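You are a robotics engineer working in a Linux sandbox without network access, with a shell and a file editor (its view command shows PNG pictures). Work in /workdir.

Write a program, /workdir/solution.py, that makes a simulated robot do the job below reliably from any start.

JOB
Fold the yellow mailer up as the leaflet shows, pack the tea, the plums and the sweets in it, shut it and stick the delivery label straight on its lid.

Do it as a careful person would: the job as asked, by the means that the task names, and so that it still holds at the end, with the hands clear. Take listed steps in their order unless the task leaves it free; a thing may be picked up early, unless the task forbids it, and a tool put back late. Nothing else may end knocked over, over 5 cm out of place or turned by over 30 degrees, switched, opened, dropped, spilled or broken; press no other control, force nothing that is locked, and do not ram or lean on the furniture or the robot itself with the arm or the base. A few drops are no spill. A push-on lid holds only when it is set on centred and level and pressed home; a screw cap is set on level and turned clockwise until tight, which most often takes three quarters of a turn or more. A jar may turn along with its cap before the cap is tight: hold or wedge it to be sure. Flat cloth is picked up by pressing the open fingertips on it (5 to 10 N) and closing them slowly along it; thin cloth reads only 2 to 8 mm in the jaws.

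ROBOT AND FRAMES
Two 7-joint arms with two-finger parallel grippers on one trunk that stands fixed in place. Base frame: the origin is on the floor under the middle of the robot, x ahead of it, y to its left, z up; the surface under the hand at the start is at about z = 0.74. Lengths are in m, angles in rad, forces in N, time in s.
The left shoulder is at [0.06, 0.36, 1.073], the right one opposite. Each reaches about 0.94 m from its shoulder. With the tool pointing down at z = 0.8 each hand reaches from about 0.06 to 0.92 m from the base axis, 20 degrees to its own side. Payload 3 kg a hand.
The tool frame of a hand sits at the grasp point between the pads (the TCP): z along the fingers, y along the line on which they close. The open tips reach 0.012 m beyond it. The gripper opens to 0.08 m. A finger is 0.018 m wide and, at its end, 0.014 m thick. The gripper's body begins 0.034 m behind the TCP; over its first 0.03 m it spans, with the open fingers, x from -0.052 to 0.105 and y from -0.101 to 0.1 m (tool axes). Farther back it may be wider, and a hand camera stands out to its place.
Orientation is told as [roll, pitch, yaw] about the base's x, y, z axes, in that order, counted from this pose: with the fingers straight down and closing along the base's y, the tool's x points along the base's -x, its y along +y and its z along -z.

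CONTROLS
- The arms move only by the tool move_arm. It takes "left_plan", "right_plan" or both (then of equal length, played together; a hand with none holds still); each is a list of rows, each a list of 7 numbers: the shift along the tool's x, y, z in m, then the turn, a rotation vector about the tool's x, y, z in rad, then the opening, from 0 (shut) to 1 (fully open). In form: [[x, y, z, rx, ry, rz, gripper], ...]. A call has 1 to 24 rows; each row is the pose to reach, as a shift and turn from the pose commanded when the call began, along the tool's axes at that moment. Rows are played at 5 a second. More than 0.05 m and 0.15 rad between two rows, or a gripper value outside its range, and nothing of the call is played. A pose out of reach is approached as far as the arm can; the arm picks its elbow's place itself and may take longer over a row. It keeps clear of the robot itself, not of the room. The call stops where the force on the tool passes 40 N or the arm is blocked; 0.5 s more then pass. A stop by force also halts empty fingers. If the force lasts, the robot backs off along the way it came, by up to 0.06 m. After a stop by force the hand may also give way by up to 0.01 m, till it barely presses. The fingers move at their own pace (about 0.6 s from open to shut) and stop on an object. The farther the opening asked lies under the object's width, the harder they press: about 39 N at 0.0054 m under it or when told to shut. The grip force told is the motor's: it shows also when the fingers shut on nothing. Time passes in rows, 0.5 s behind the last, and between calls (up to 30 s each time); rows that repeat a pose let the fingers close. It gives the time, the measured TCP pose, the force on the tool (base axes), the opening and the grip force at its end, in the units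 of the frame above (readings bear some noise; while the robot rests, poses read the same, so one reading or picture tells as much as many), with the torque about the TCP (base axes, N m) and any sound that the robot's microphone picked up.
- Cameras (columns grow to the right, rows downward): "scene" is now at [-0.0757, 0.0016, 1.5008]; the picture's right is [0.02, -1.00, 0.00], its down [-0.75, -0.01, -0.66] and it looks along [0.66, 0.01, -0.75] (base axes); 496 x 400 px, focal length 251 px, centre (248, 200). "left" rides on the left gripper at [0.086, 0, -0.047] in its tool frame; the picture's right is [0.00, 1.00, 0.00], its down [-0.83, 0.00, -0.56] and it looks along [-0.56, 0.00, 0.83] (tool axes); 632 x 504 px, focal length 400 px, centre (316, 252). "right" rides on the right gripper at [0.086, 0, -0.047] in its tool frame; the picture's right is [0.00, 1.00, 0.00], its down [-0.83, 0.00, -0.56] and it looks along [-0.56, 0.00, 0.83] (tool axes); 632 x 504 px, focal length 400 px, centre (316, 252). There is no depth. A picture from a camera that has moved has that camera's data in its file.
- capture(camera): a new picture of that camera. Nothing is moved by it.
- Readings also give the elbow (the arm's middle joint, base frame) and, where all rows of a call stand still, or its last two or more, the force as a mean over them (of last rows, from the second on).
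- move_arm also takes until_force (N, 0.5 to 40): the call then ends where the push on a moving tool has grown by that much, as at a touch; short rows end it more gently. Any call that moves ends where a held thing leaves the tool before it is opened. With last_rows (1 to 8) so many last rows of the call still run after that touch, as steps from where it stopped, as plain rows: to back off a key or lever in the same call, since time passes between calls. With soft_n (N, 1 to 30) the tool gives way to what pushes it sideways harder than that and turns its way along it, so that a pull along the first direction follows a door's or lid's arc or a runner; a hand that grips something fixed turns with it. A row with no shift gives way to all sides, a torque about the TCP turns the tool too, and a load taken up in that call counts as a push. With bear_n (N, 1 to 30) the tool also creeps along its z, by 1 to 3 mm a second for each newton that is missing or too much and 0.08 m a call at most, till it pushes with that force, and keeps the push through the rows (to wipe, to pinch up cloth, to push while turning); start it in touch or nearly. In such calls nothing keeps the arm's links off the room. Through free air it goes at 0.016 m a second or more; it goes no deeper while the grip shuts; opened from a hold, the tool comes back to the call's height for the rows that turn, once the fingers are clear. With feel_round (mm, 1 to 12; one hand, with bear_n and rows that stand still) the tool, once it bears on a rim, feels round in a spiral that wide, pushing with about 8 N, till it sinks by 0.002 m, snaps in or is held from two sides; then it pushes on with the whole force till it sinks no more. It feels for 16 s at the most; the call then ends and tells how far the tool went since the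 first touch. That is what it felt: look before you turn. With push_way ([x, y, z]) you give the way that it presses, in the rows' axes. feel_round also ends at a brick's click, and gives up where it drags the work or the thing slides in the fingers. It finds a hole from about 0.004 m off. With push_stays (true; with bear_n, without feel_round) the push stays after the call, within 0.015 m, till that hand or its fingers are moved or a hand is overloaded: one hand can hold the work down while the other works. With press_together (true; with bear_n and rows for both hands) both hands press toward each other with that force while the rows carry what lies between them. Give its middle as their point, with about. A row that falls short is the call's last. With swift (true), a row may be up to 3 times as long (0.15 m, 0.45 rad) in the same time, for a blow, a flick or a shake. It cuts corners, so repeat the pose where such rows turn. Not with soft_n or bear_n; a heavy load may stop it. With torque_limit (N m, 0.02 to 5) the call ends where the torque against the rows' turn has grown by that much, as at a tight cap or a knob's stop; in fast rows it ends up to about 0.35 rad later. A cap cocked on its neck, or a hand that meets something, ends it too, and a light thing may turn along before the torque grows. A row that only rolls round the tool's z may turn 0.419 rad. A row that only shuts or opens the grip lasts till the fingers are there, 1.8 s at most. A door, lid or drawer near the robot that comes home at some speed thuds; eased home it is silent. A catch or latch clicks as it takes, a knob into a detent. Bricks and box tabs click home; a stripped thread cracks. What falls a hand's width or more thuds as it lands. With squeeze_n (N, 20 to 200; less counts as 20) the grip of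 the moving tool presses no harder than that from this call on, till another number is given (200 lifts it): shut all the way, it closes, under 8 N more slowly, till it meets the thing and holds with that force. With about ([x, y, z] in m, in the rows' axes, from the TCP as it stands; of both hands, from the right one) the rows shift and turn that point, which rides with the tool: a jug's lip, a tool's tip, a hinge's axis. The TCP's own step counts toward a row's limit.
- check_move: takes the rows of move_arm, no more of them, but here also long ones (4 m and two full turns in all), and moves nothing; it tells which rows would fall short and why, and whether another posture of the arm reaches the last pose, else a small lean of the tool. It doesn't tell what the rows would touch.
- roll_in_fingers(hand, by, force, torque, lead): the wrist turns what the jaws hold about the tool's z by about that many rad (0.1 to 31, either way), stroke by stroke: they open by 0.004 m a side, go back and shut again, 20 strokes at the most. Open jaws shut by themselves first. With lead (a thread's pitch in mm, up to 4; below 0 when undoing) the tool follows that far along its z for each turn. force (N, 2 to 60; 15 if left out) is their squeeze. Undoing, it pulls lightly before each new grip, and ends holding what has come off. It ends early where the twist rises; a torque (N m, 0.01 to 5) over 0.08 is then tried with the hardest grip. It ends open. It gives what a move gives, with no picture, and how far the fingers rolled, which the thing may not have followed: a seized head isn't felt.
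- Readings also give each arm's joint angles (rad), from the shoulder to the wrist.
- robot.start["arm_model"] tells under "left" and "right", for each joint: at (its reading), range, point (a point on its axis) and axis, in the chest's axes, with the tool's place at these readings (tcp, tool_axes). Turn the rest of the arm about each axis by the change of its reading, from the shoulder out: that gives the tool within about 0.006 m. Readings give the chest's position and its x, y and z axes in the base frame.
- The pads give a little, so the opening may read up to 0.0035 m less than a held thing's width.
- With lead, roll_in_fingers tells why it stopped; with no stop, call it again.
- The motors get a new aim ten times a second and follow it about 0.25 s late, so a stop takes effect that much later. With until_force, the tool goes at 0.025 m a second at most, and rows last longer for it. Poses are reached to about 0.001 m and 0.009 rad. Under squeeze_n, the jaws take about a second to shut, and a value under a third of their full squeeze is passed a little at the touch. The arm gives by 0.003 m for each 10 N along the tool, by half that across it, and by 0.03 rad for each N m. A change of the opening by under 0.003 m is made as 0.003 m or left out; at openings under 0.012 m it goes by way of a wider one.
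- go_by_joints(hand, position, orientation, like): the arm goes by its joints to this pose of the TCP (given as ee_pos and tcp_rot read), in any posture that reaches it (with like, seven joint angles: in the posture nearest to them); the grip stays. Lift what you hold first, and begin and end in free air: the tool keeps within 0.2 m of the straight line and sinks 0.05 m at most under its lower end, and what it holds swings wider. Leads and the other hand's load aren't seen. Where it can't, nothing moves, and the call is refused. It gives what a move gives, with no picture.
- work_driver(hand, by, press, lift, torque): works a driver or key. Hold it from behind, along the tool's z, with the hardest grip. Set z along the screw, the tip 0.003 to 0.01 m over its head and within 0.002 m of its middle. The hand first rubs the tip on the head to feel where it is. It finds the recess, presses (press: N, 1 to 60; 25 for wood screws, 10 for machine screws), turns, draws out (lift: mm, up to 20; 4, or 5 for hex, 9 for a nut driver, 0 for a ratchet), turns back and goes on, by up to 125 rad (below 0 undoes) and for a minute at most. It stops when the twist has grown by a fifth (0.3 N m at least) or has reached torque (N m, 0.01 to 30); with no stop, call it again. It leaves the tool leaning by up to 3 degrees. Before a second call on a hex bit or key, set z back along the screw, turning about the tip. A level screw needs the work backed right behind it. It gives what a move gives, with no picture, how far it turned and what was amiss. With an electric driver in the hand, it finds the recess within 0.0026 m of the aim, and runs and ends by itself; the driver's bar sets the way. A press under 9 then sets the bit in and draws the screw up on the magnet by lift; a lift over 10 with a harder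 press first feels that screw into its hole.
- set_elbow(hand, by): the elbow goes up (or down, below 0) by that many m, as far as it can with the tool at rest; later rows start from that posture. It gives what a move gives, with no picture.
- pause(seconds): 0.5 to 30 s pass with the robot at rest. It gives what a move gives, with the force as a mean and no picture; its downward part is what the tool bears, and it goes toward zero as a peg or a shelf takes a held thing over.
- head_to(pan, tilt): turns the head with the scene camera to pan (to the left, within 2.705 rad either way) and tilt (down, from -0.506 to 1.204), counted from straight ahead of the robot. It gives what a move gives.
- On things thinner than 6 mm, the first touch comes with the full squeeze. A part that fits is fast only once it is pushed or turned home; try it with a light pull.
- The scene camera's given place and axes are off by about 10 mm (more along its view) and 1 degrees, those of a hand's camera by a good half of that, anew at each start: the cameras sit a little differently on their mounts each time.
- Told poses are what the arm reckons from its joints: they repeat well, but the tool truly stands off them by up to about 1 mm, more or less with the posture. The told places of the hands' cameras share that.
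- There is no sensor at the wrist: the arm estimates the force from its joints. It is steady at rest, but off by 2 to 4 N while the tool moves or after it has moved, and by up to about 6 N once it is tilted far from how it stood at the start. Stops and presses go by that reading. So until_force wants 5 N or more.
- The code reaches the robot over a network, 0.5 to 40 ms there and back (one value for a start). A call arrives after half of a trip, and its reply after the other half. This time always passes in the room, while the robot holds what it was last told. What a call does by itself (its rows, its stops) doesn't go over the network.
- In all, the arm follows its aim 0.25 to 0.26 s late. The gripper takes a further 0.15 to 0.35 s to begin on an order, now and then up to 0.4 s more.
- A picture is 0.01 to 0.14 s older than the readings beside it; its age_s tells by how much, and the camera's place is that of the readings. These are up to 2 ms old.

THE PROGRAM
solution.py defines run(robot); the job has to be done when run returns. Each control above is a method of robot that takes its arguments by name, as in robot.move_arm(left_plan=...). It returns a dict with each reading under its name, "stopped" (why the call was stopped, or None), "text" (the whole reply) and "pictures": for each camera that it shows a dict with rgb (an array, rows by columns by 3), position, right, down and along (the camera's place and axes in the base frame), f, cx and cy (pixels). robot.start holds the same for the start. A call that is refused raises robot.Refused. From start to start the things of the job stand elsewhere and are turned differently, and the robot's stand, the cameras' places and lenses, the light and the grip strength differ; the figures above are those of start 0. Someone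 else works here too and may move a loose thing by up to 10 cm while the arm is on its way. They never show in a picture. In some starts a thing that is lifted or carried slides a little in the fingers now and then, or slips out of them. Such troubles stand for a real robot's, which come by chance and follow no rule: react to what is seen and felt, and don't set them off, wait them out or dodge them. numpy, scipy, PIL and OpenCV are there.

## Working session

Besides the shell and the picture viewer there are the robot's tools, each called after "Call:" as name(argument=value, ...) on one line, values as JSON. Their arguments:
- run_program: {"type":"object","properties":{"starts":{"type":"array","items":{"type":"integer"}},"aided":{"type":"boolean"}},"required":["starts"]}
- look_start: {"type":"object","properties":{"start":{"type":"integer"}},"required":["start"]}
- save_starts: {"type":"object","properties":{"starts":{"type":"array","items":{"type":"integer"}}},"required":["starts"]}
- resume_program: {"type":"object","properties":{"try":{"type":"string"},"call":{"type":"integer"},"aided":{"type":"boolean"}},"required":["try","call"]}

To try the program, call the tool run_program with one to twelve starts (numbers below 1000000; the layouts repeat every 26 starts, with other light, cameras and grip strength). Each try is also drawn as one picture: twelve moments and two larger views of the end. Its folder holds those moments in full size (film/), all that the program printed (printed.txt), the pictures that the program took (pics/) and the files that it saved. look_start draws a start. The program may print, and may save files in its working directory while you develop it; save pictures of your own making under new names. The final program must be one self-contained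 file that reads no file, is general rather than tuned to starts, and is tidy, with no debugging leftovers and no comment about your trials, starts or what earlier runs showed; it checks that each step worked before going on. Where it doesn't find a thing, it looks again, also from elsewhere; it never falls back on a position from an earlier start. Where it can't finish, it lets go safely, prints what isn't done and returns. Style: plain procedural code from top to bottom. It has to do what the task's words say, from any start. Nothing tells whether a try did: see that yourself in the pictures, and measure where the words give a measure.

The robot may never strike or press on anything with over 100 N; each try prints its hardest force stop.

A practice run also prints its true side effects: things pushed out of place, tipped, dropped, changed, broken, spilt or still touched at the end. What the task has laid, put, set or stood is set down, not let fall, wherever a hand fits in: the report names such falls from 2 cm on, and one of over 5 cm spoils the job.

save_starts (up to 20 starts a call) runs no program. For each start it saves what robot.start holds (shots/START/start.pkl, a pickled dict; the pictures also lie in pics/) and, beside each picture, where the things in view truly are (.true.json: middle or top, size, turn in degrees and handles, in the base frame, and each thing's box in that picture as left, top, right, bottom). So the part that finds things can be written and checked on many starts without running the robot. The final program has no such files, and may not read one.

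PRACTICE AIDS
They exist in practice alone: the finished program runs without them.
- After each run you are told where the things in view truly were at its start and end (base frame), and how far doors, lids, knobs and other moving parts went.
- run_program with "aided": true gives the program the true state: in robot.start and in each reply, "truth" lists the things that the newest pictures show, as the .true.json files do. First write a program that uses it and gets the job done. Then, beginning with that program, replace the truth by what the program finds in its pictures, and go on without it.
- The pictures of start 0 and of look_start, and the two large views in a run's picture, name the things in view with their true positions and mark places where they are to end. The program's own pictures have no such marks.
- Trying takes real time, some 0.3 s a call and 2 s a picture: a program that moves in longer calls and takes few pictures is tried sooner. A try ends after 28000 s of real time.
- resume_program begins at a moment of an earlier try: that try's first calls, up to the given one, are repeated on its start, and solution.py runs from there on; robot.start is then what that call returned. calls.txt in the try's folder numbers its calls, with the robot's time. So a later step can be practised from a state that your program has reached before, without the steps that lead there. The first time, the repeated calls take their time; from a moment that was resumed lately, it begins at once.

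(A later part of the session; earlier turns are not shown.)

```bash
cd /workdir && cat dev/src/e_fold.py
```

```text
# ---------------------------------------------------------------- folding
# Poses are written for the right hand on the right half and mirrored by `side`.

def press_card(side, point, axes, width, force, doing='pressing'):
    """Pins the card to the table with both finger tips."""
    x, y = point
    tipped = max(0.1 - y, 0) * np.sin(world['folds']['rock'] * DEG)
    move(side, pose_at(side, (x, y, 0.10), axes, width), pose_at(side, (x, y, 0.025 + tipped), axes, width))
    resync(side)
    move(side, pose_at(side, (x, y, 0.012), axes, width), step=0.004)
    check(feel(side, pose_at(side, (x, y, -0.003), axes, width), step=0.001), 'the card was not felt')
    bear_down(side, force, doing)
    world['folds']['rock'] = 0


def hold_flap(side):
    if world['doing'][side] != 'holding the flap':
        press_card(side, (0.18, 0), tool_axes(0, (18, 0)), FULL, 25, 'holding the flap')


def drag_mailer(goal):
    """Slides the flat blank toward `goal` under the finger tips of both hands, which keep aside from the feeder."""
    start = world['mailer']
    change = vec(*(goal - start)[:2], wrap(goal[2] - start[2]))
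    line = way(-90 - (start[2] + change[2] / 2) / DEG)
    axes = {side: tool_axes(-90 * side, (8, -10 * side)) for side in HAND}

    def contact(side, aside):
        return vec(0, 0.015) + (side * 0.11 - aside) * line

    def cramped(aside):
        camera = np.array([placed(vec(*contact(1, aside), 0), start + change * part)[:2] for part in (0, 0.4, 0.8, 1.15)]) - vec(0, 0.085)
        gap = np.linalg.norm(camera[:, None] - feeder_points(), axis=2).min()
        return max(0.075 - gap, 0) + 0.1 * aside + (room(contact(-1, aside), vec(0, 0, 0), BLANK)[0, 0] > -0.015)

    aside = min((0, 0.02, 0.04, 0.06), key=cramped)

    def tips(side, part):
        return placed(vec(*contact(side, aside), 0), start + change * part)

    def above(side, height):
        return tips(side, 0) + UP * (TIP + height), axes[side], 0

    stop = move_both({side: [above(side, 0.09), above(side, 0.025)] for side in HAND})
    check(not stop, stop)
    for side in HAND:
        resync(side)
        move(side, above(side, 0.010), step=0.005)
        check(feel(side, above(side, -0.002)), 'the blank was not felt')
    low = {side: aim(side)[0] - UP * 0.0028 - tips(side, 0) for side in HAND}
    count = int(max(np.linalg.norm(tips(side, 1.15) - tips(side, 0)) for side in HAND) / 0.006) + 2
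    move_both({side: [(low[side] + tips(side, part), axes[side], 0) for part in [0, 0, *np.linspace(0, 1.15, count)]]
               for side in HAND}, ease=False)
    world['mailer'] = goal
    move_both({side: [shifted(aim(side), UP * 0.01), shifted(aim(side), UP * 0.09)] for side in HAND})
    park_both()
    look('rock')


def bring_to_edge():
    """Drags the blank till its front wall overhangs the table's edge."""
    goal = world['edge place']
    for _ in range(16):
        overhang = world['edge'] - in_base([(-0.08, -0.119, 0), (0.08, -0.119, 0)])[:, 0]
        if abs(overhang - OVERHANG).max() < 0.008 and abs(world['mailer'][1] - goal[1]) < 0.025:
            return
        places = best_route(goal)[0]
        clear_way(places)
        ahead = places - places[0]
        straight = ahead[-1, :2] * np.linspace(0, 1, len(ahead))[:, None]
        beyond = (abs(ahead[:, 2]) > 35 * DEG) | (np.linalg.norm(ahead[:, :2], axis=1) > 0.13)
        beyond[9:] |= abs(ahead[:, :2] - straight).max() > 0.01
        drag_mailer(places[max(np.append(beyond, True).argmax() - 1, 1)])
    raise Failed('the blank could not be brought to the edge of the table')


def pinch_front_wall(side, angle, x=0.06):
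    """Holds the mailer by its front wall, which then stands at `angle`."""
    axes = turned(vec(90 - angle, 0, 0) * DEG) @ tool_axes(0, (15, 0))
    grip = vec(x, -0.058, HALF_CARD) + 0.036 * vec(0, -way(angle)[0], way(angle)[1])
    move(side, pose_at(side, grip - axes[:, 2] * 0.055 + UP * 0.02, axes, 0.06), pose_at(side, grip - axes[:, 2] * 0.035, axes, 0.06))
    resync(side)
    move(side, pose_at(side, grip, axes, 0.06), step=0.01)
    set_width(side, 0, squeeze_n=60)
    note('pinched front', side)
    check(0.001 < reading(side, 'opening') < 0.008, 'the front wall was not gripped')


def let_go(side, width=0.04, height=0.06):
    set_width(side, width)
    move(side, shifted(aim(side), -aim(side)[1][:, 2] * height), step=0.02)
    resync(side)


def lift_front_edge(side, x, crease, angles, spare, dwell):
    """A pad gets under the overhanging front edge and carries it round the crease at y = `crease`."""
    reach = 0.119 + crease

    def at(angle, gap=0.0):
        lean = np.interp(angle, [0, 15, 55, 75], [22, 28, 28, 15])
        width = np.interp(angle, [45, 80], [FULL, 0.03])
        slope = max(angle, 90 - lean)
        edge = vec(0, crease, HALF_CARD) + reach * vec(0, -way(angle)[0], way(angle)[1])
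        edge -= HALF_CARD * vec(0, way(angle)[1], way(angle)[0])
        tip = edge + 0.014 * vec(0, way(slope)[0], -way(slope)[1]) - gap * vec(0, *way(lean))
        return pose_at(side, tip + vec(x, 0, 0), tool_axes(0, (8, -lean)), width, (0, width / 2, TIP))

    start = at(angles[0], 0.008)
    move(side, shifted(start, UP * 0.10), shifted(start, -start[1][:, 2] * 0.03))
    resync(side)
    move(side, start, at(angles[0]), step=0.006)
    for chunk in np.array_split(angles, 3):
        move(side, *[at(angle) for angle in chunk], ease=False)
        note('edge %d' % chunk[-1], side)
    wait(dwell)
    back = [at(angle) for angle in angles[::-1] if angle > spare]
    move(side, *back, at(spare, 0.01), shifted(at(spare, 0.02), UP * 0.04), step=0.015, ease=False)
    resync(side)


def wing_stroke(side, rest, top):
    """Poses in which the right hand's rear pad carries the lid wing round the back crease."""
    stroke = []
    for angle in np.concatenate([np.arange(rest, rest + 24, 3), np.arange(rest + 24, top + 1, 4)]):
        bent = {'back': angle, 'lid': 7 * min(1, (angle - rest) / 24)}
        axes, shift = panel_places(bent)['wing', 1]
        edge, slope = axes @ vec(0.108, 0.217, 0) + shift, angle + bent['lid']
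        ramp = np.interp(slope, [35, 60], [20, 0])
        lean = np.interp(slope, [15, 60, 100], [12, 25, 35])
        bearing = np.interp(slope, [35, 80], [71, 90])
        tool = tool_axes(bearing - 90, ramp * way(bearing) + vec(lean, 0))
        point = edge - 0.018 * vec(0, *way(max(slope, 90 - ramp)))
        width = np.interp(slope, [45, 90], [FULL, 0.04])
        stroke.append((pose_at(side, point, tool, width, (0, -width / 2, TIP)), bent))
    return stroke


def sweep_wing(side, rest, top, dwell):
    path = [pose for pose, _ in wing_stroke(side, rest, top)]
    frame = about_z(world['mailer'][2])
    back, out = frame @ vec(side * 0.004, 0.012, 0), frame @ vec(side * 0.07, 0, 0)
    move(side, shifted(path[0], back + out + UP * 0.06), shifted(path[0], back + out))
    resync(side)
    move(side, shifted(path[0], back), path[0], step=0.01)
    for chunk in np.array_split(range(len(path)), 3):
        move(side, *[path[i] for i in chunk], ease=False)
        note('wing', side)
    wait(dwell)
    move(side, *path[-2:10:-2], shifted(path[11], back), shifted(path[11], back + out))
    resync(side)


def slide_mailer(goal):
    """Slides the mailer to `goal` by its front wall; the other hand then holds it down there."""
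    side = world['edge hand']
    park(side)
    pinch_front_wall(side, world['folds']['front'], 0.075)
    park(-side, goal)
    start, held = world['mailer'], aim(side)
    turn = about_z(wrap(goal[2] - start[2]))
    move(side, (vec(*goal[:2], 0) + turn @ (held[0] - vec(*start[:2], 0)) + UP * 0.001, turn @ held[1], 0), step=0.012)
    world['mailer'] = goal
    look()
    hold_flap(-side)
    let_go(side)
    park(side)
    look('front')
    check(np.linalg.norm((world['mailer'] - goal) * vec(1, 1, 0.2)) < 0.025, 'the mailer did not slide along')


def crease_back_wall():
    side = world['edge hand']
    bring_to_edge()
    press_card(-side, (0.06, 0.072), tool_axes(-90, (0, 35)), 0.05, 22)
    lift_front_edge(side, 0.03, 0.058, np.arange(0, 55, 2), 8, 5)
    park_both()
    look('back', 'rock')
    check(world['folds']['back'] > 12, 'the back crease did not take')


def raise_front_wall():
    """Raises the front wall at the table's edge and slides the mailer back onto the table."""
    side, folds = world['edge hand'], world['folds']
    if folds['front'] < 55:
        bring_to_edge()
    press_card(-side, (0.055, -0.002), tool_axes(-90, (0, 23)), 0.06, 27)
    look()
    if folds['front'] < 55:
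        lift_front_edge(side, 0.075, -0.058, np.concatenate([np.arange(0, 24, 3), np.arange(24, 135, 6)]), 55, 12)
        park(side)
        look('front')
        check(folds['front'] > 55, 'the front wall did not stay up')
    slide_mailer(world['wing place'])


def raise_back_wall():
    side, folds = world['wing hand'], world['folds']
    if folds['back'] < 55:
        hold_flap(-side)
        park(side)
        sweep_wing(side, folds['back'] + 2, 130, 12)
        park(side)
        look('back', 'lid')
        check(folds['back'] > 55, 'the back wall did not stay up')
    if np.linalg.norm((world['mailer'] - world['work place']) * vec(1, 1, 0.2)) > 0.012:
        slide_mailer(world['work place'])


def ear_place(end, wall, ear, radius, height):
    """Point on an ear's outer face at `height` along the wall, and that face's outward normal; end is -1 at the front."""
    up = vec(0, end * way(wall)[0], way(wall)[1])
    inward = vec(0, -end * way(wall)[1], way(wall)[0])
    along = vec(way(ear)[0], 0, 0) + inward * way(ear)[1]
    normal = vec(way(ear)[1], 0, 0) - inward * way(ear)[0]
    return vec(0.095, end * 0.058, HALF_CARD) + up * height + along * radius + normal * HALF_CARD, normal


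def ear_stroke(side, end, rest):
    """Poses that sweep an ear round to its wall, which gives way as it is pushed.
    At the back the hand swings round with the ear, so that its body keeps clear of the lid."""
    stroke = []
    knots = [-20, 10, 50, 70, 90, 110, 140, 170]
    for ear in [-25] + list(range(0, 161, 10)):
        wall = rest + np.interp(ear, [-25, 0, 20, 50, 90, 150], [0, 4, 14, 12, 4, -4])
        if end > 0:
            camera = np.interp(ear, knots, [-10, -10, -35, -48, -62, -75, -90, -90])
            lean = (np.interp(ear, knots, [38, 36, 34, 26, 16, 8, 0, 0]), np.interp(ear, knots, [-6, 0, 0, 0, -2, -3, -8, -10]))
            width, tip = np.interp(ear, knots, [0.08, 0.08, 0.07, 0.05, 0.04, 0.04, 0.04, 0.04]), 0.028
        else:
            camera, lean = 0, (0, -8)
            width, tip = np.interp(ear, [30, 80, 100], [0.04, 0.022, 0.012]), np.interp(ear, [30, 70], [0.022, 0.029])
        height = np.interp(ear, [40, 90], [0.04, 0.03])
        point, normal = ear_place(end, wall, ear, np.interp(ear, [0, 90, 150], [0.042, 0.036, 0.038]), height)
        point[2] = tip
        axes = tool_axes(camera, lean)
        facing = np.clip(3 * axes.T @ -unit(normal * vec(1, 1, 0)), -1, 1)
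        spot = (0.009 * facing[0], -width / 2 if end > 0 else width / 2 + 0.014 * max(0, facing[1]), TIP)
        stroke.append((pose_at(side, point, axes, width, spot), wall, ear))
    return stroke


def fold_ear(side, end, rest):
    path = [pose for pose, _, _ in ear_stroke(side, end, rest)]
    out = about_z(world['mailer'][2]) @ vec(side * 0.06, 0, 0)
    move(side, shifted(path[0], out + UP * 0.06), shifted(path[0], out * (end > 0) + UP * 0.02), path[0])
    resync(side)
    move(side, *path[:5], step=0.01)
    note('ear 30', side)
    move(side, *path[5:11], step=0.01)
    note('ear 90', side)
    move(side, *path[11:], step=0.01)
    note('ear over', side)
    if side > 0:
        wait(0.7)       # ears that splay out would wedge the first side flap down
    move(side, *path[-2:7:-1], shifted(path[8], out / 3 + UP * 0.02), shifted(path[8], out + UP * 0.07), step=0.02)
    note('ear rest', side)


def fold_ears(side):
    ears = {1: ('back ear', side), -1: ('front ear', side)}
    if world['doing'][-side] != 'holding the flap':
        park_both()
        hold_flap(-side)
        look()
    prepare_to_lean(side)
    for end, ear in ears.items():
        if world['folds'][ear] < 70:
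            move(side, pose_at(side, (0.22, 0.06 * end, 0.12), tool_axes(0, (15 + 15 * end, 0)), FULL))
            fold_ear(side, end, 72)
    park(side)
    look('front', 'back', *ears.values())
    check(min(world['folds'][ear] for ear in ears.values()) > 70, 'an ear sprang back')


def flap_pose(side, x, z, lean, width, back=0.0, y=-0.008):
    """The outer finger's pad, `back` from its tip, at (x, z); the fingers close across the side wall."""
    return pose_at(side, (x, y, z), tool_axes(-90, (lean, 0)), width, (0, -width / 2, TIP - back))


def turned_pose(pose, point, rotvec):
    """A pose turned about a line; both are given in the mailer's frame."""
    turn, centre = turned(about_z(world['mailer'][2]) @ rotvec), in_base(point)
    return centre + turn @ (pose[0] - centre), turn @ pose[1], pose[2]


def gripped_flap(side, outer, inner, width=0.0):
    """The fingers on the inner wall, with the outer and the inner wall at these angles to the table."""
    x, z = vec(0.098, HALF_CARD) + 0.061 * way(outer) + 0.007 * way(outer + 10) + 0.033 * way(inner)
    return pose_at(side, (x, -0.015, z), tool_axes(-90, (90 - inner, 0)), width)


def lift_flap(side, foot):
    """The other hand, which grips the front wall, tips the mailer about x = -`foot`, so that a pad gets under the flap.
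    The flap is then carried up till it lies between the fingers."""
    def under(angle, gap=0.0):
        x, z = vec(0.098 + gap, HALF_CARD) + 0.129 * way(angle) + HALF_CARD * way(angle - 90)
        return flap_pose(side, x, z, np.interp(angle, [18, 42], [25, 38]), np.interp(angle, [27, 42], [FULL, 0.03]), 0.02, -0.015)

    level = aim(-side)
    move(-side, turned_pose(level, (-side * foot, 0, 0), vec(0, -side * 0.033 / (0.2275 + foot), 0)), step=0.004, turn=0.02)
    note('tipped', side)
    start = under(13, 0.012)
    move(side, shifted(start, UP * 0.09), shifted(start, -start[1][:, 2] * 0.03))
    resync(side)
    move(side, start, under(13), step=0.006)
    move(-side, shifted(level, -UP * 0.001), step=0.004, turn=0.02)
    note('under', side)
    move(side, *[under(angle) for angle in range(15, 43, 3)], ease=False)
    note('flap 42', side)
    move(side, gripped_flap(side, 28, 50, 0.016), step=0.004, turn=0.03)
    note('flap up', side)


def bend_flap(side, start):
    """Pinches the inner wall, which stands at the angles `start`, and creases it inward; then it creases the outer wall."""
    def bend(*corners):
        steps = [vec(*a) + (vec(*b) - a) * part for a, b in zip(corners, corners[1:]) for part in (0.25, 0.5, 0.75, 1)]
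        move(side, *[gripped_flap(side, *angles) for angles in steps], ease=False)

    set_width(side, 0)
    check(0.001 < reading(side, 'opening') < 0.008, 'the side flap was not gripped')
    bend(start, (52, 62), (76, 82))
    note('raised', side)
    bend((76, 82), (50, 56), (28, 50))
    note('down', side)
    bend((28, 50), (16, 58), (12, 82), (12, 108))
    note('bent', side)
    wait(4)
    bend((12, 108), (45, 110), (76, 114))
    note('up', side)
    wait(5)
    bend((76, 114), (44, 92))
    let_go(side, 0.03, 0.05)
    note('flap rest', side)


def raise_side_wall(side, foot):
    outer = world['folds']['outer', side]
    start = outer, outer + world['folds']['inner', side]
    if start[1] < 45:
        lift_flap(side, foot)
        start = 28, 50
    else:
        grip = gripped_flap(side, *start, 0.05)
        move(side, shifted(grip, -grip[1][:, 2] * 0.06 + UP * 0.03), shifted(grip, -grip[1][:, 2] * 0.04))
        resync(side)
        move(side, grip, step=0.01)
    bend_flap(side, start)


def half_level(side, width):
    """A pose halfway between the view pose and those in which the hand lies level."""
    return pose_at(side, (0.23, -0.04, 0.18), tool_axes(-90, (40, 0)), width)


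def ear_hold_pose(side, height, width, x=0.102, y=0.0):
    """A hand lying nearly level, the sides of its finger tips on the top edges of both ears."""
    return pose_at(side, (x, y, height), tool_axes(180, (78, 0)), width, (-0.009, 0, 0.003))


def draw_walls_upright(side):
    """Bears on the two ears of one side and shuts the fingers, which draws the front and back walls upright."""
    move(side, half_level(side, FULL), ear_hold_pose(side, 0.125, FULL, 0.16), ear_hold_pose(side, 0.085, FULL, 0.135))
    resync(side)
    for y, widths in [(0.004, [FULL, 0.07, 0.06, 0.05, 0.04]), (0, [FULL, 0.07, 0.06, 0.05, 0.04, 0.047])]:
        move(side, shifted(aim(side), UP * (TABLE + 0.085 - aim(side)[0][2])), step=0.01)
        move(side, ear_hold_pose(side, 0.072, FULL, y=y), step=0.015)
        note('B hover', side)
        check(feel(side, ear_hold_pose(side, 0.052, FULL, y=y), step=0.001), 'the ears were not felt')
        top = spot_now(side, (-0.009, 0, 0.003))[2]
        for index, width in enumerate(widths):
            done = min(index / 4, 1)
            pose = ear_hold_pose(side, top - 0.006 - 0.0062 * done, width, y=y * (1 - done))
            move(side, pose, pose)
        note('B bite', side)
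        if y:
            wait(3)
    bear_down(side, 22)
    note('B hold', side)
    look('front', 'back')
    check(min(world['folds']['front'], world['folds']['back']) > 83, 'the walls were not drawn upright')


def roll_side_wall(side):
    """The inner finger carries the inner wall round and down while the outer finger holds the outer wall upright.
    Where the inner wall leans in already, the fingers come in lower."""
    def through(*corners, **options):
        move(side, *[flap_pose(side, *corner) for corner in corners], **options)

    low, high = (0.04, 0.04) if world['folds']['inner', side] > 58 else (0.058, 0.071)
    through((0.25, 0.12, 30, 0.06), (0.248, low, 30, 0.06))
    resync(side)
    note('corner', side)
    through((0.227, low, 30, 0.06), (0.18, high, 30, 0.06), (0.135, high, 30, 0.06), step=0.008)
    note('outer up', side)
    through((0.128, 0.046, 34, 0.06), (0.113, 0.044, 34, 0.06), step=0.005, turn=0.07, until_force=13)
    note('beside', side)
    through((0.0985, 0.047, 30, 0.045), step=0.005, turn=0.07)
    note('level', side)
    through((0.0985, 0.048, 0, 0.04), step=0.005, turn=0.07)
    note('t0', side)
    through((0.0985, 0.039, 0, 0.034), (0.0985, 0.03, 0, 0.025), step=0.004)
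    note('z30', side)
    through((0.1005, 0.026, 0, 0.018), step=0.002)


def seat_tabs(side):
    """Pinches the double wall flat, keeps the inner pad against it and presses the ridge with the palm till the tabs click."""
    def straddle(x, z, width):
        return pose_at(side, (x, -0.008, z), tool_axes(-90), width)

    middle, world['heard'] = 0.093, ''
    move(side, straddle(middle, 0.021, 0.018), step=0.002)
    move(side, straddle(middle, 0.011, 0.018), step=0.0012)
    for _ in range(6):
        if 'click' in world['heard']:
            break
        move(side, straddle(middle, 0.0205, 0.018), step=0.002)
        set_width(side, 0, squeeze_n=60)
        middle = spot_now(side)[0]
        note('pinch %.4f' % middle, side)
        set_width(side, 0.020)
        move(side, straddle(middle + 0.0085, 0.0195, 0.020), step=0.002)
        note('out', side)
        move(side, straddle(middle + 0.0085, 0.010, 0.020), step=0.001)
    move(side, straddle(middle, 0.022, 0.024), straddle(middle, 0.03, 0.024), straddle(middle, 0.09, 0.024), step=0.01)
    note('rolled', side)
    check('click' in world['heard'], 'the tabs did not click home')


def fold_side_wall(side):
    """For the first side wall the other hand holds the front and back walls upright; for the second the front wall will do."""
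    folds, stage, wall = world['folds'], world['side walls'], [(name, side) for name in ('outer', 'inner', 'top')]
    second = stage[-side] == 'latched'
    if world['doing'][-side] != 'parked' or world['doing'][side] != 'parked':
        park_both()
        look()
    if stage[side] == 'creased' and folds['outer', side] < 37:
        stage[side] = 'flat'
    if stage[side] == 'flat' or (stage[side] == 'creased' and second):
        pinch_front_wall(-side, 88 if second else 72, 0.069 if second else 0.06)
    if stage[side] == 'flat':
        prepare_to_lean(side)
        raise_side_wall(side, 0.0995 if second else 0.2275)
        if not second:
            let_go(-side)
            park(-side)
            folds['front'] = 72
        park(side)
        look(*wall[:2])
        check(folds[wall[0]] > 30 and folds[wall[1]] > 25, 'the side flap did not stay up')
        stage[side] = 'creased'
    if stage[side] == 'creased':
        if not second:
            draw_walls_upright(-side)
        prepare_to_lean(side)
        roll_side_wall(side)
        seat_tabs(side)
        stage[side] = 'latched'
        if second:
            let_go(-side, 0.03)
        park_both()
    folds.update(dict.fromkeys(['front', 'back', ('front ear', side), ('back ear', side), *wall], 89))
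    look(wall[0])
    if folds['outer', side] < 80:
        stage[side], folds['top', side] = 'creased', 45
        raise Failed('the side wall sprang open')
```

```bash
cd /workdir && cat dev/src/b_model.py dev/src/c_see.py
```

```text
# ---------------------------------------------------------------- the things
# The mailer's frame: origin under the middle of its base, x along its length to the right, y toward the lid.
# A panel is (parent, a point on its crease, the way it extends, outline on the flat blank).

HALF_CARD = 0.0015
CARTONS = {'tea': (0.044, 0.078, 0.024), 'plums': (0.040, 0.072, 0.022), 'sweets': (0.040, 0.064, 0.018)}
LABEL = (0.06, 0.08, 0.0005)
FEEDER = (0.12, 0.118, 0.075)
FEEDER_BEHIND = 0.043   # from the middle of the label to that of its feeder
LID_TOP = 0.063


def strip(half_width, y0, y1):
    return [(-half_width, y0), (half_width, y0), (half_width, y1), (-half_width, y1)]


def mailer_panels():
    corner = [(0.0605 + 0.022 * np.cos(a), 0.263 + 0.022 * np.sin(a)) for a in np.linspace(0, np.pi / 2, 4)]
    tuck = [(0.0825, 0.230)] + corner
    ear = [(0.095, 0.061), (0.144, 0.061), (0.1475, 0.065), (0.1475, 0.1005), (0.1235, 0.1145), (0.095, 0.1165)]
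    wing = [(0.0875, 0.121), (0.0985, 0.123), (0.1095, 0.130), (0.1215, 0.143), (0.139, 0.169),
            (0.139, 0.206), (0.0875, 0.224)]
    panels = {
        'base': (None, (0, 0), (0, 0), strip(0.098, -0.058, 0.058)),
        'front': ('base', (0, -0.058), (0, -1), strip(0.095, -0.119, -0.058)),
        'back': ('base', (0, 0.058), (0, 1), strip(0.095, 0.058, 0.118)),
        'lid': ('back', (0, 0.118), (0, 1), strip(0.0875, 0.118, 0.230)),
        'tuck': ('lid', (0, 0.230), (0, 1), tuck + [(-x, y) for x, y in tuck[::-1]]),
    }
    for side in HAND:
        for name, parent, crease, outline in [
                ('front ear', 'front', 0.095, [(x, -y) for x, y in ear]),
                ('back ear', 'back', 0.095, ear),
                ('wing', 'lid', 0.0875, wing),
                ('outer', 'base', 0.098, [(0.098, -0.059), (0.159, -0.059), (0.159, 0.059), (0.098, 0.059)]),
                ('top', ('outer', side), 0.159, [(0.159, -0.057), (0.166, -0.055), (0.166, 0.055), (0.159, 0.057)]),
                ('inner', ('top', side), 0.166, [(0.166, -0.055), (0.2245, -0.052), (0.2245, 0.052), (0.166, 0.055)])]:
            panels[name, side] = (parent, (side * crease, 0), (side, 0), [(side * x, y) for x, y in outline])
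    return panels


PANELS = mailer_panels()


def prism(outline, low, high):
    """The corners of a solid with this outline."""
    return np.array([(x, y, z) for z in (low, high) for x, y in outline])


CARD = {name: prism(panel[3], 0, 2 * HALF_CARD) for name, panel in PANELS.items()}


def panel_places(angles):
    """For each panel the turn and shift that take it from the flat blank to its folded place.
    By the angle 'rock' the whole mailer has tipped back about its back crease."""
    def about(crease, outward, angle):
        fold = turned(vec(outward[1], -outward[0], 0) * angle * DEG)
        hinge = vec(*crease, HALF_CARD)
        return fold, hinge - fold @ hinge

    places = {'base': about((0, 0.058), (0, -1), angles.get('rock', 0))}
    for name, (parent, crease, outward, _) in PANELS.items():
        if parent:
            (axes, shift), (fold, offset) = places[parent], about(crease, outward, angles.get(name, 0))
            places[name] = axes @ fold, shift + axes @ offset
    return places


def place_of(values):
    return vec(values['x'], values['y'], values['yaw'] * DEG)


def values_of(place):
    return {'x': place[0], 'y': place[1], 'yaw': place[2] / DEG}


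def mailer_solids(values):
    return [placed(CARD[name] @ axes.T + shift, place_of(values)) for name, (axes, shift) in panel_places(values).items()]


def block(size, low=0.0, y=0.0):
    return prism(strip(size[0] / 2, y - size[1] / 2, y + size[1] / 2), low, low + size[2])


def finger_solids(side):
    position, axes, width = measured(side)
    finger = np.vstack([prism(strip(0.011, -0.005, 0.016), -0.008, 0.014), prism(strip(0.013, 0, 0.03), -0.04, -0.02)])
    return [position + ((finger + vec(0, width / 2, 0)) * vec(1, sign, 1)) @ axes.T for sign in (1, -1)]


def arm_solids(side):
    """Rough solids round the hand, its camera, the wrist and the forearm."""
    position, axes, _ = measured(side)
    parts = [block((0.075, 0.21, 0.085), -0.115), block((0.11, 0.11, 0.2), -0.31), block((0.17, 0.04, 0.07), -0.1) + vec(0.025, 0, 0)]
    cube = block((0.15, 0.15, 0.15), -0.075)
    forearm = np.vstack([cube + position - 0.26 * axes[:, 2], cube + reading(side, 'elbow')])
    return [position + part @ axes.T for part in parts] + [forearm]
# ---------------------------------------------------------------- seeing
# A thing is a list of convex solids. Its place and its angles are found by fitting their outline to a colour map.

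HUES = {'mailer': (32, 64, 0.62), 'sweets': (8, 33, 0.45), 'tea': (80, 190, 0.22), 'plums': (275, 350, 0.22)}
CAMERAS = ('scene', 'left', 'right')


def project(view, points, mount=None):
    """Pixels and depths of points. `mount` is how far the camera sits off its told place and axes."""
    mount = world['mounts'][view['camera']] if mount is None else mount
    local = ((points - view['position']) @ view['axes'] - mount[:3]) @ turned(mount[3:])
    depth = np.maximum(local[..., 2], 0.005)
    return view['centre'] + view['f'] * local[..., :2] / depth[..., None], depth


def on_plane(view, pixels, height=0.0):
    """Where the rays of pixels meet the level plane at `height` over the table."""
    mount = world['mounts'][view['camera']]
    rays = np.concatenate([(pixels - view['centre']) / view['f'], np.ones_like(pixels[..., :1])], -1)
    rays = rays @ (view['axes'] @ turned(mount[3:])).T
    eye = view['position'] + view['axes'] @ mount[:3]
    return eye + rays * (TABLE + height - eye[2]) / np.minimum(rays[..., 2:], -0.01)


def sample(image, pixels):
    pixels = np.asarray(pixels, np.float32)
    return cv2.remap(image, pixels[..., 0], pixels[..., 1], cv2.INTER_LINEAR, borderMode=cv2.BORDER_REPLICATE)


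def painted(view, solids, shrink=1):
    """The pixels that the solids cover, in a picture `shrink` times smaller."""
    mask = np.zeros([n // shrink for n in view['value'].shape], np.uint8)
    for solid in solids:
        pixels, depth = project(view, solid)
        if depth.min() > 0.01:
            cv2.fillConvexPoly(mask, cv2.convexHull((((pixels + 0.5) / shrink - 0.5) * 8).astype(np.int32)), 1, shift=3)
    return mask > 0


def pixel_grid(view):
    rows, columns = view['value'].shape
    return np.dstack(np.meshgrid(np.arange(columns), np.arange(rows))).astype(float)


def make_view(camera, picture, arms):
    """A picture with the pixels that show the table and those that an arm hides.
    Its colours are balanced on the grey of the table in that camera's first picture."""
    rgb = picture['rgb'].astype(np.float32)
    view = {'camera': camera, 'position': np.array(picture['position']), 'f': picture['f'],
            'axes': np.array([picture['right'], picture['down'], picture['along']]).T,
            'centre': vec(picture['cx'], picture['cy']) - 0.5, 'value': rgb.max(2)}
    view['hidden'] = painted(view, arms)
    ground = on_plane(view, pixel_grid(view))
    view['table'] = (abs(ground[..., 0] - world['edge'] - 0.25) < 0.25) & (abs(ground[..., 1]) < 0.57)
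    usable = view['table'] & ~view['hidden']
    if camera not in world['greys']:
        seen = cv2.blur(rgb, (5, 5))[usable][::7]
        blue = seen[:, 2] / (seen.sum(1) + 1)
        world['greys'][camera] = np.median(seen[blue > np.percentile(blue, 90) - 0.05], 0)
    grey = world['greys'][camera]
    hue, saturation, value = cv2.split(cv2.cvtColor(cv2.GaussianBlur(rgb * (grey.mean() / grey), (0, 0), 0.6), cv2.COLOR_RGB2HSV))
    plain = value[usable & (saturation < 0.15)]
    view.update(hue=hue, saturation=saturation * value / (value + 8), value=value / (np.median(plain) if len(plain) > 5000 else grey.mean()))
    return view


def take_view(camera):
    picture = world['robot'].capture(camera=camera)['pictures'][camera]
    arms = [solid for side in HAND for solid in finger_solids(side) + arm_solids(side) * (HAND[side] != camera)]
    return make_view(camera, picture, arms)


def colour_map(view, name):
    """About 1 where the picture has the colour of that thing, 0 on the table."""
    low, high, saturation = HUES[name]
    return (view['saturation'] / saturation * ((view['hue'] > low) & (view['hue'] < high))).astype(np.float32)


def seam_map(view):
    """How sharply the brightness changes; the cut edges of the card show in it as lines."""
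    sharpness = cv2.morphologyEx(np.log(view['value'] + 0.1), cv2.MORPH_GRADIENT, np.ones((3, 3)))
    return cv2.GaussianBlur(np.minimum(sharpness, 0.4), (0, 0), 1.5) * ~view['hidden']


def outline_samples(view, solids, mount):
    """Points along the common outline of the solids: the two corners each lies between, its part of the way, its normal."""
    corners = np.vstack(solids)
    pixels, depth = project(view, corners, mount)
    hulls, pairs, parts = [], [], []
    for first, solid in zip(np.cumsum([0] + [len(s) for s in solids]), solids):
        if depth[first:first + len(solid)].min() < 0.02:
            continue
        hull = first + cv2.convexHull(pixels[first:first + len(solid)].astype(np.float32), returnPoints=False).ravel()
        hulls.append(hull)
        for a, b in zip(hull, np.roll(hull, -1)):
            count = int(np.linalg.norm(corners[a] - corners[b]) / 0.005) * (np.linalg.norm(pixels[a] - pixels[b]) > 2)
            pairs += [(a, b)] * count
            parts += list((np.arange(count) + 0.5) / max(count, 1))
    pairs, parts = np.array(pairs, int).reshape(-1, 2), np.array(parts)[:, None]

    def normals_of(a, b):
        along = pixels[b] - pixels[a]
        return along[:, ::-1] * vec(1, -1) / (np.linalg.norm(along, axis=1, keepdims=True) + 1e-9)

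    normals = normals_of(*pairs.T)
    spots = project(view, corners[pairs[:, 0]] * (1 - parts) + corners[pairs[:, 1]] * parts, mount)[0]
    keep = ((spots > 4) & (spots < vec(*view['value'].shape[::-1]) - 5)).all(1)
    for hull in hulls:
        sides = normals_of(hull, np.roll(hull, -1))
        for out in (0.3, 3.5):
            keep &= ((spots + out * normals) @ sides.T - (pixels[hull] * sides).sum(1)).max(1) > 0
    keep[keep] = ~view['hidden'][spots[keep, 1].astype(int), spots[keep, 0].astype(int)]
    return pairs[keep], parts[keep], normals[keep]


def find_edges(colour, spots, normals, reach):
    """How far out along each normal, within `reach` pixels, the colour ends; NaN where it doesn't."""
    taps = np.linspace(-1, 1, 33) * reach[:, None]
    profile = sample(colour, spots[:, None] + taps[..., None] * normals[:, None])
    high, low = profile.max(1, keepdims=True), profile.min(1, keepdims=True)
    profile = profile - (np.minimum(high, 1.2) + low) / 2
    ends = (profile[:, :-1] > 0) & (profile[:, 1:] <= 0) & (high - low > 0.45)
    crossing = taps[:, :-1] + np.diff(taps) * profile[:, :-1] / np.maximum(-np.diff(profile), 1e-6)
    crossing = np.where(ends, crossing, np.inf)
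    best = crossing[np.arange(len(spots)), abs(crossing).argmin(1)]
    return np.where(np.isfinite(best), best, np.nan)


def fit_outline(views, colours, build, guess, spread, reaches=(0.012, 0.007, 0.004, 0.003, 0.003)):
    """Refines the values named in `spread`, which tells how far each may be off its guess.
    Returns the values and, for each view, how many points of the outline were in sight and how many of them fit."""
    names, prior = list(spread), np.array(list(spread.values()))

    def values_at(change):
        return {**guess, **{name: guess.get(name, 0) + step for name, step in zip(names, change * prior)}}

    def mount_of(values, view):
        return world['mounts'][view['camera']] + [values.get((view['camera'], i), 0) for i in range(6)]

    def spots_of(values, samples):
        corners = np.vstack(build(values))
        return [project(view, corners[pairs[:, 0]] * (1 - parts) + corners[pairs[:, 1]] * parts, mount_of(values, view))
                for view, (pairs, parts, _) in zip(views, samples)]

    def outward(values, samples):
        return np.concatenate([(spots * s[2]).sum(1) for (spots, _), s in zip(spots_of(values, samples), samples)])

    change, counts = np.zeros(len(names)), []
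    for reach in reaches:
        values = values_at(change)
        samples = [outline_samples(view, build(values), mount_of(values, view)) for view in views]
        gaps, noise = [], []
        for view, colour, (spots, depth), (_, _, normals) in zip(views, colours, spots_of(values, samples), samples):
            gaps.append(find_edges(colour, spots, normals, reach * view['f'] / depth + 2) if len(spots) else depth)
            noise.append(np.hypot(0.5, 0.0006 * view['f'] / depth))
        counts = [(len(g), int((abs(g) < 2.5 * n).sum())) for g, n in zip(gaps, noise)]
        gaps, noise = np.concatenate(gaps), np.concatenate(noise)
        found, now = np.isfinite(gaps), outward(values, samples)
        slopes = np.array([outward(values_at(change + 0.01 * step), samples) - now for step in np.eye(len(names))]).T / 0.01
        slopes, gaps = (slopes / noise[:, None])[found], (gaps / noise)[found]
        step = np.zeros(len(names))
        for _ in range(6):
            weighted = slopes.T * 0.3 / (1 + ((gaps - slopes @ step) / (reach * 400)) ** 2)
            step = np.linalg.solve(weighted @ slopes + np.eye(len(names)), weighted @ gaps - change)
        change += step
    return values_at(change), np.array(counts)


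def area_score(views, colours, build, centre):
    """Makes a function that tells how much of the colour, in square cm, a thing covers, less how much of other colours."""
    gains = []
    for view, colour in zip(views, colours):
        shrink = 2 if view['camera'] == 'scene' else 4
        gain = np.where(colour > 0.5, np.where(view['table'], 1, 0.3 * (view['saturation'] < 0.85)), -1) * ~view['hidden']
        gain = cv2.resize(gain.astype(np.float32), [n // shrink for n in gain.shape[::-1]], interpolation=cv2.INTER_AREA)
        gains.append((view, shrink, gain * (100 * shrink * np.linalg.norm(view['position'] - centre) / view['f']) ** 2))

    def score(values):
        solids = build(values)
        return sum(gain[painted(view, solids, shrink)].sum() for view, shrink, gain in gains)

    return score


def climb(score, values, steps, rounds=3):
    """Changes one value at a time for as long as the score grows, in ever smaller steps."""
    best = score(values)
    for scale in 0.5 ** np.arange(rounds):
        for _ in range(12):
            before = best
            for name, step in steps.items():
                for sign in (1, -1):
                    trial = {**values, name: values[name] + sign * step * scale}
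                    gain = score(trial)
                    if gain > best + 0.2:
                        values, best = trial, gain
                        break
            if best == before:
                break
    return values, best


def opened(mask, size):
    """The mask without its parts that are thinner than `size` pixels."""
    return cv2.morphologyEx(mask.astype(np.uint8), cv2.MORPH_OPEN, np.ones((size, size)))


def blobs(mask, least):
    """The pixels of the mask's blobs of at least that size, the largest first."""
    count, labels, stats, _ = cv2.connectedComponentsWithStats(mask.astype(np.uint8))
    order = [i for i in 1 + np.argsort(-stats[1:, cv2.CC_STAT_AREA]) if stats[i, cv2.CC_STAT_AREA] >= least]
    return [np.argwhere(labels == i)[:, ::-1].astype(float) for i in order[:10]]


def from_above(view, image, xs, ys):
    """The picture laid out on the table, with x down its rows and y along its columns."""
    x, y = np.meshgrid(xs, ys, indexing='ij')
    return sample(image.astype(np.float32), project(view, np.dstack([x, y, np.full_like(x, TABLE)]))[0])
```

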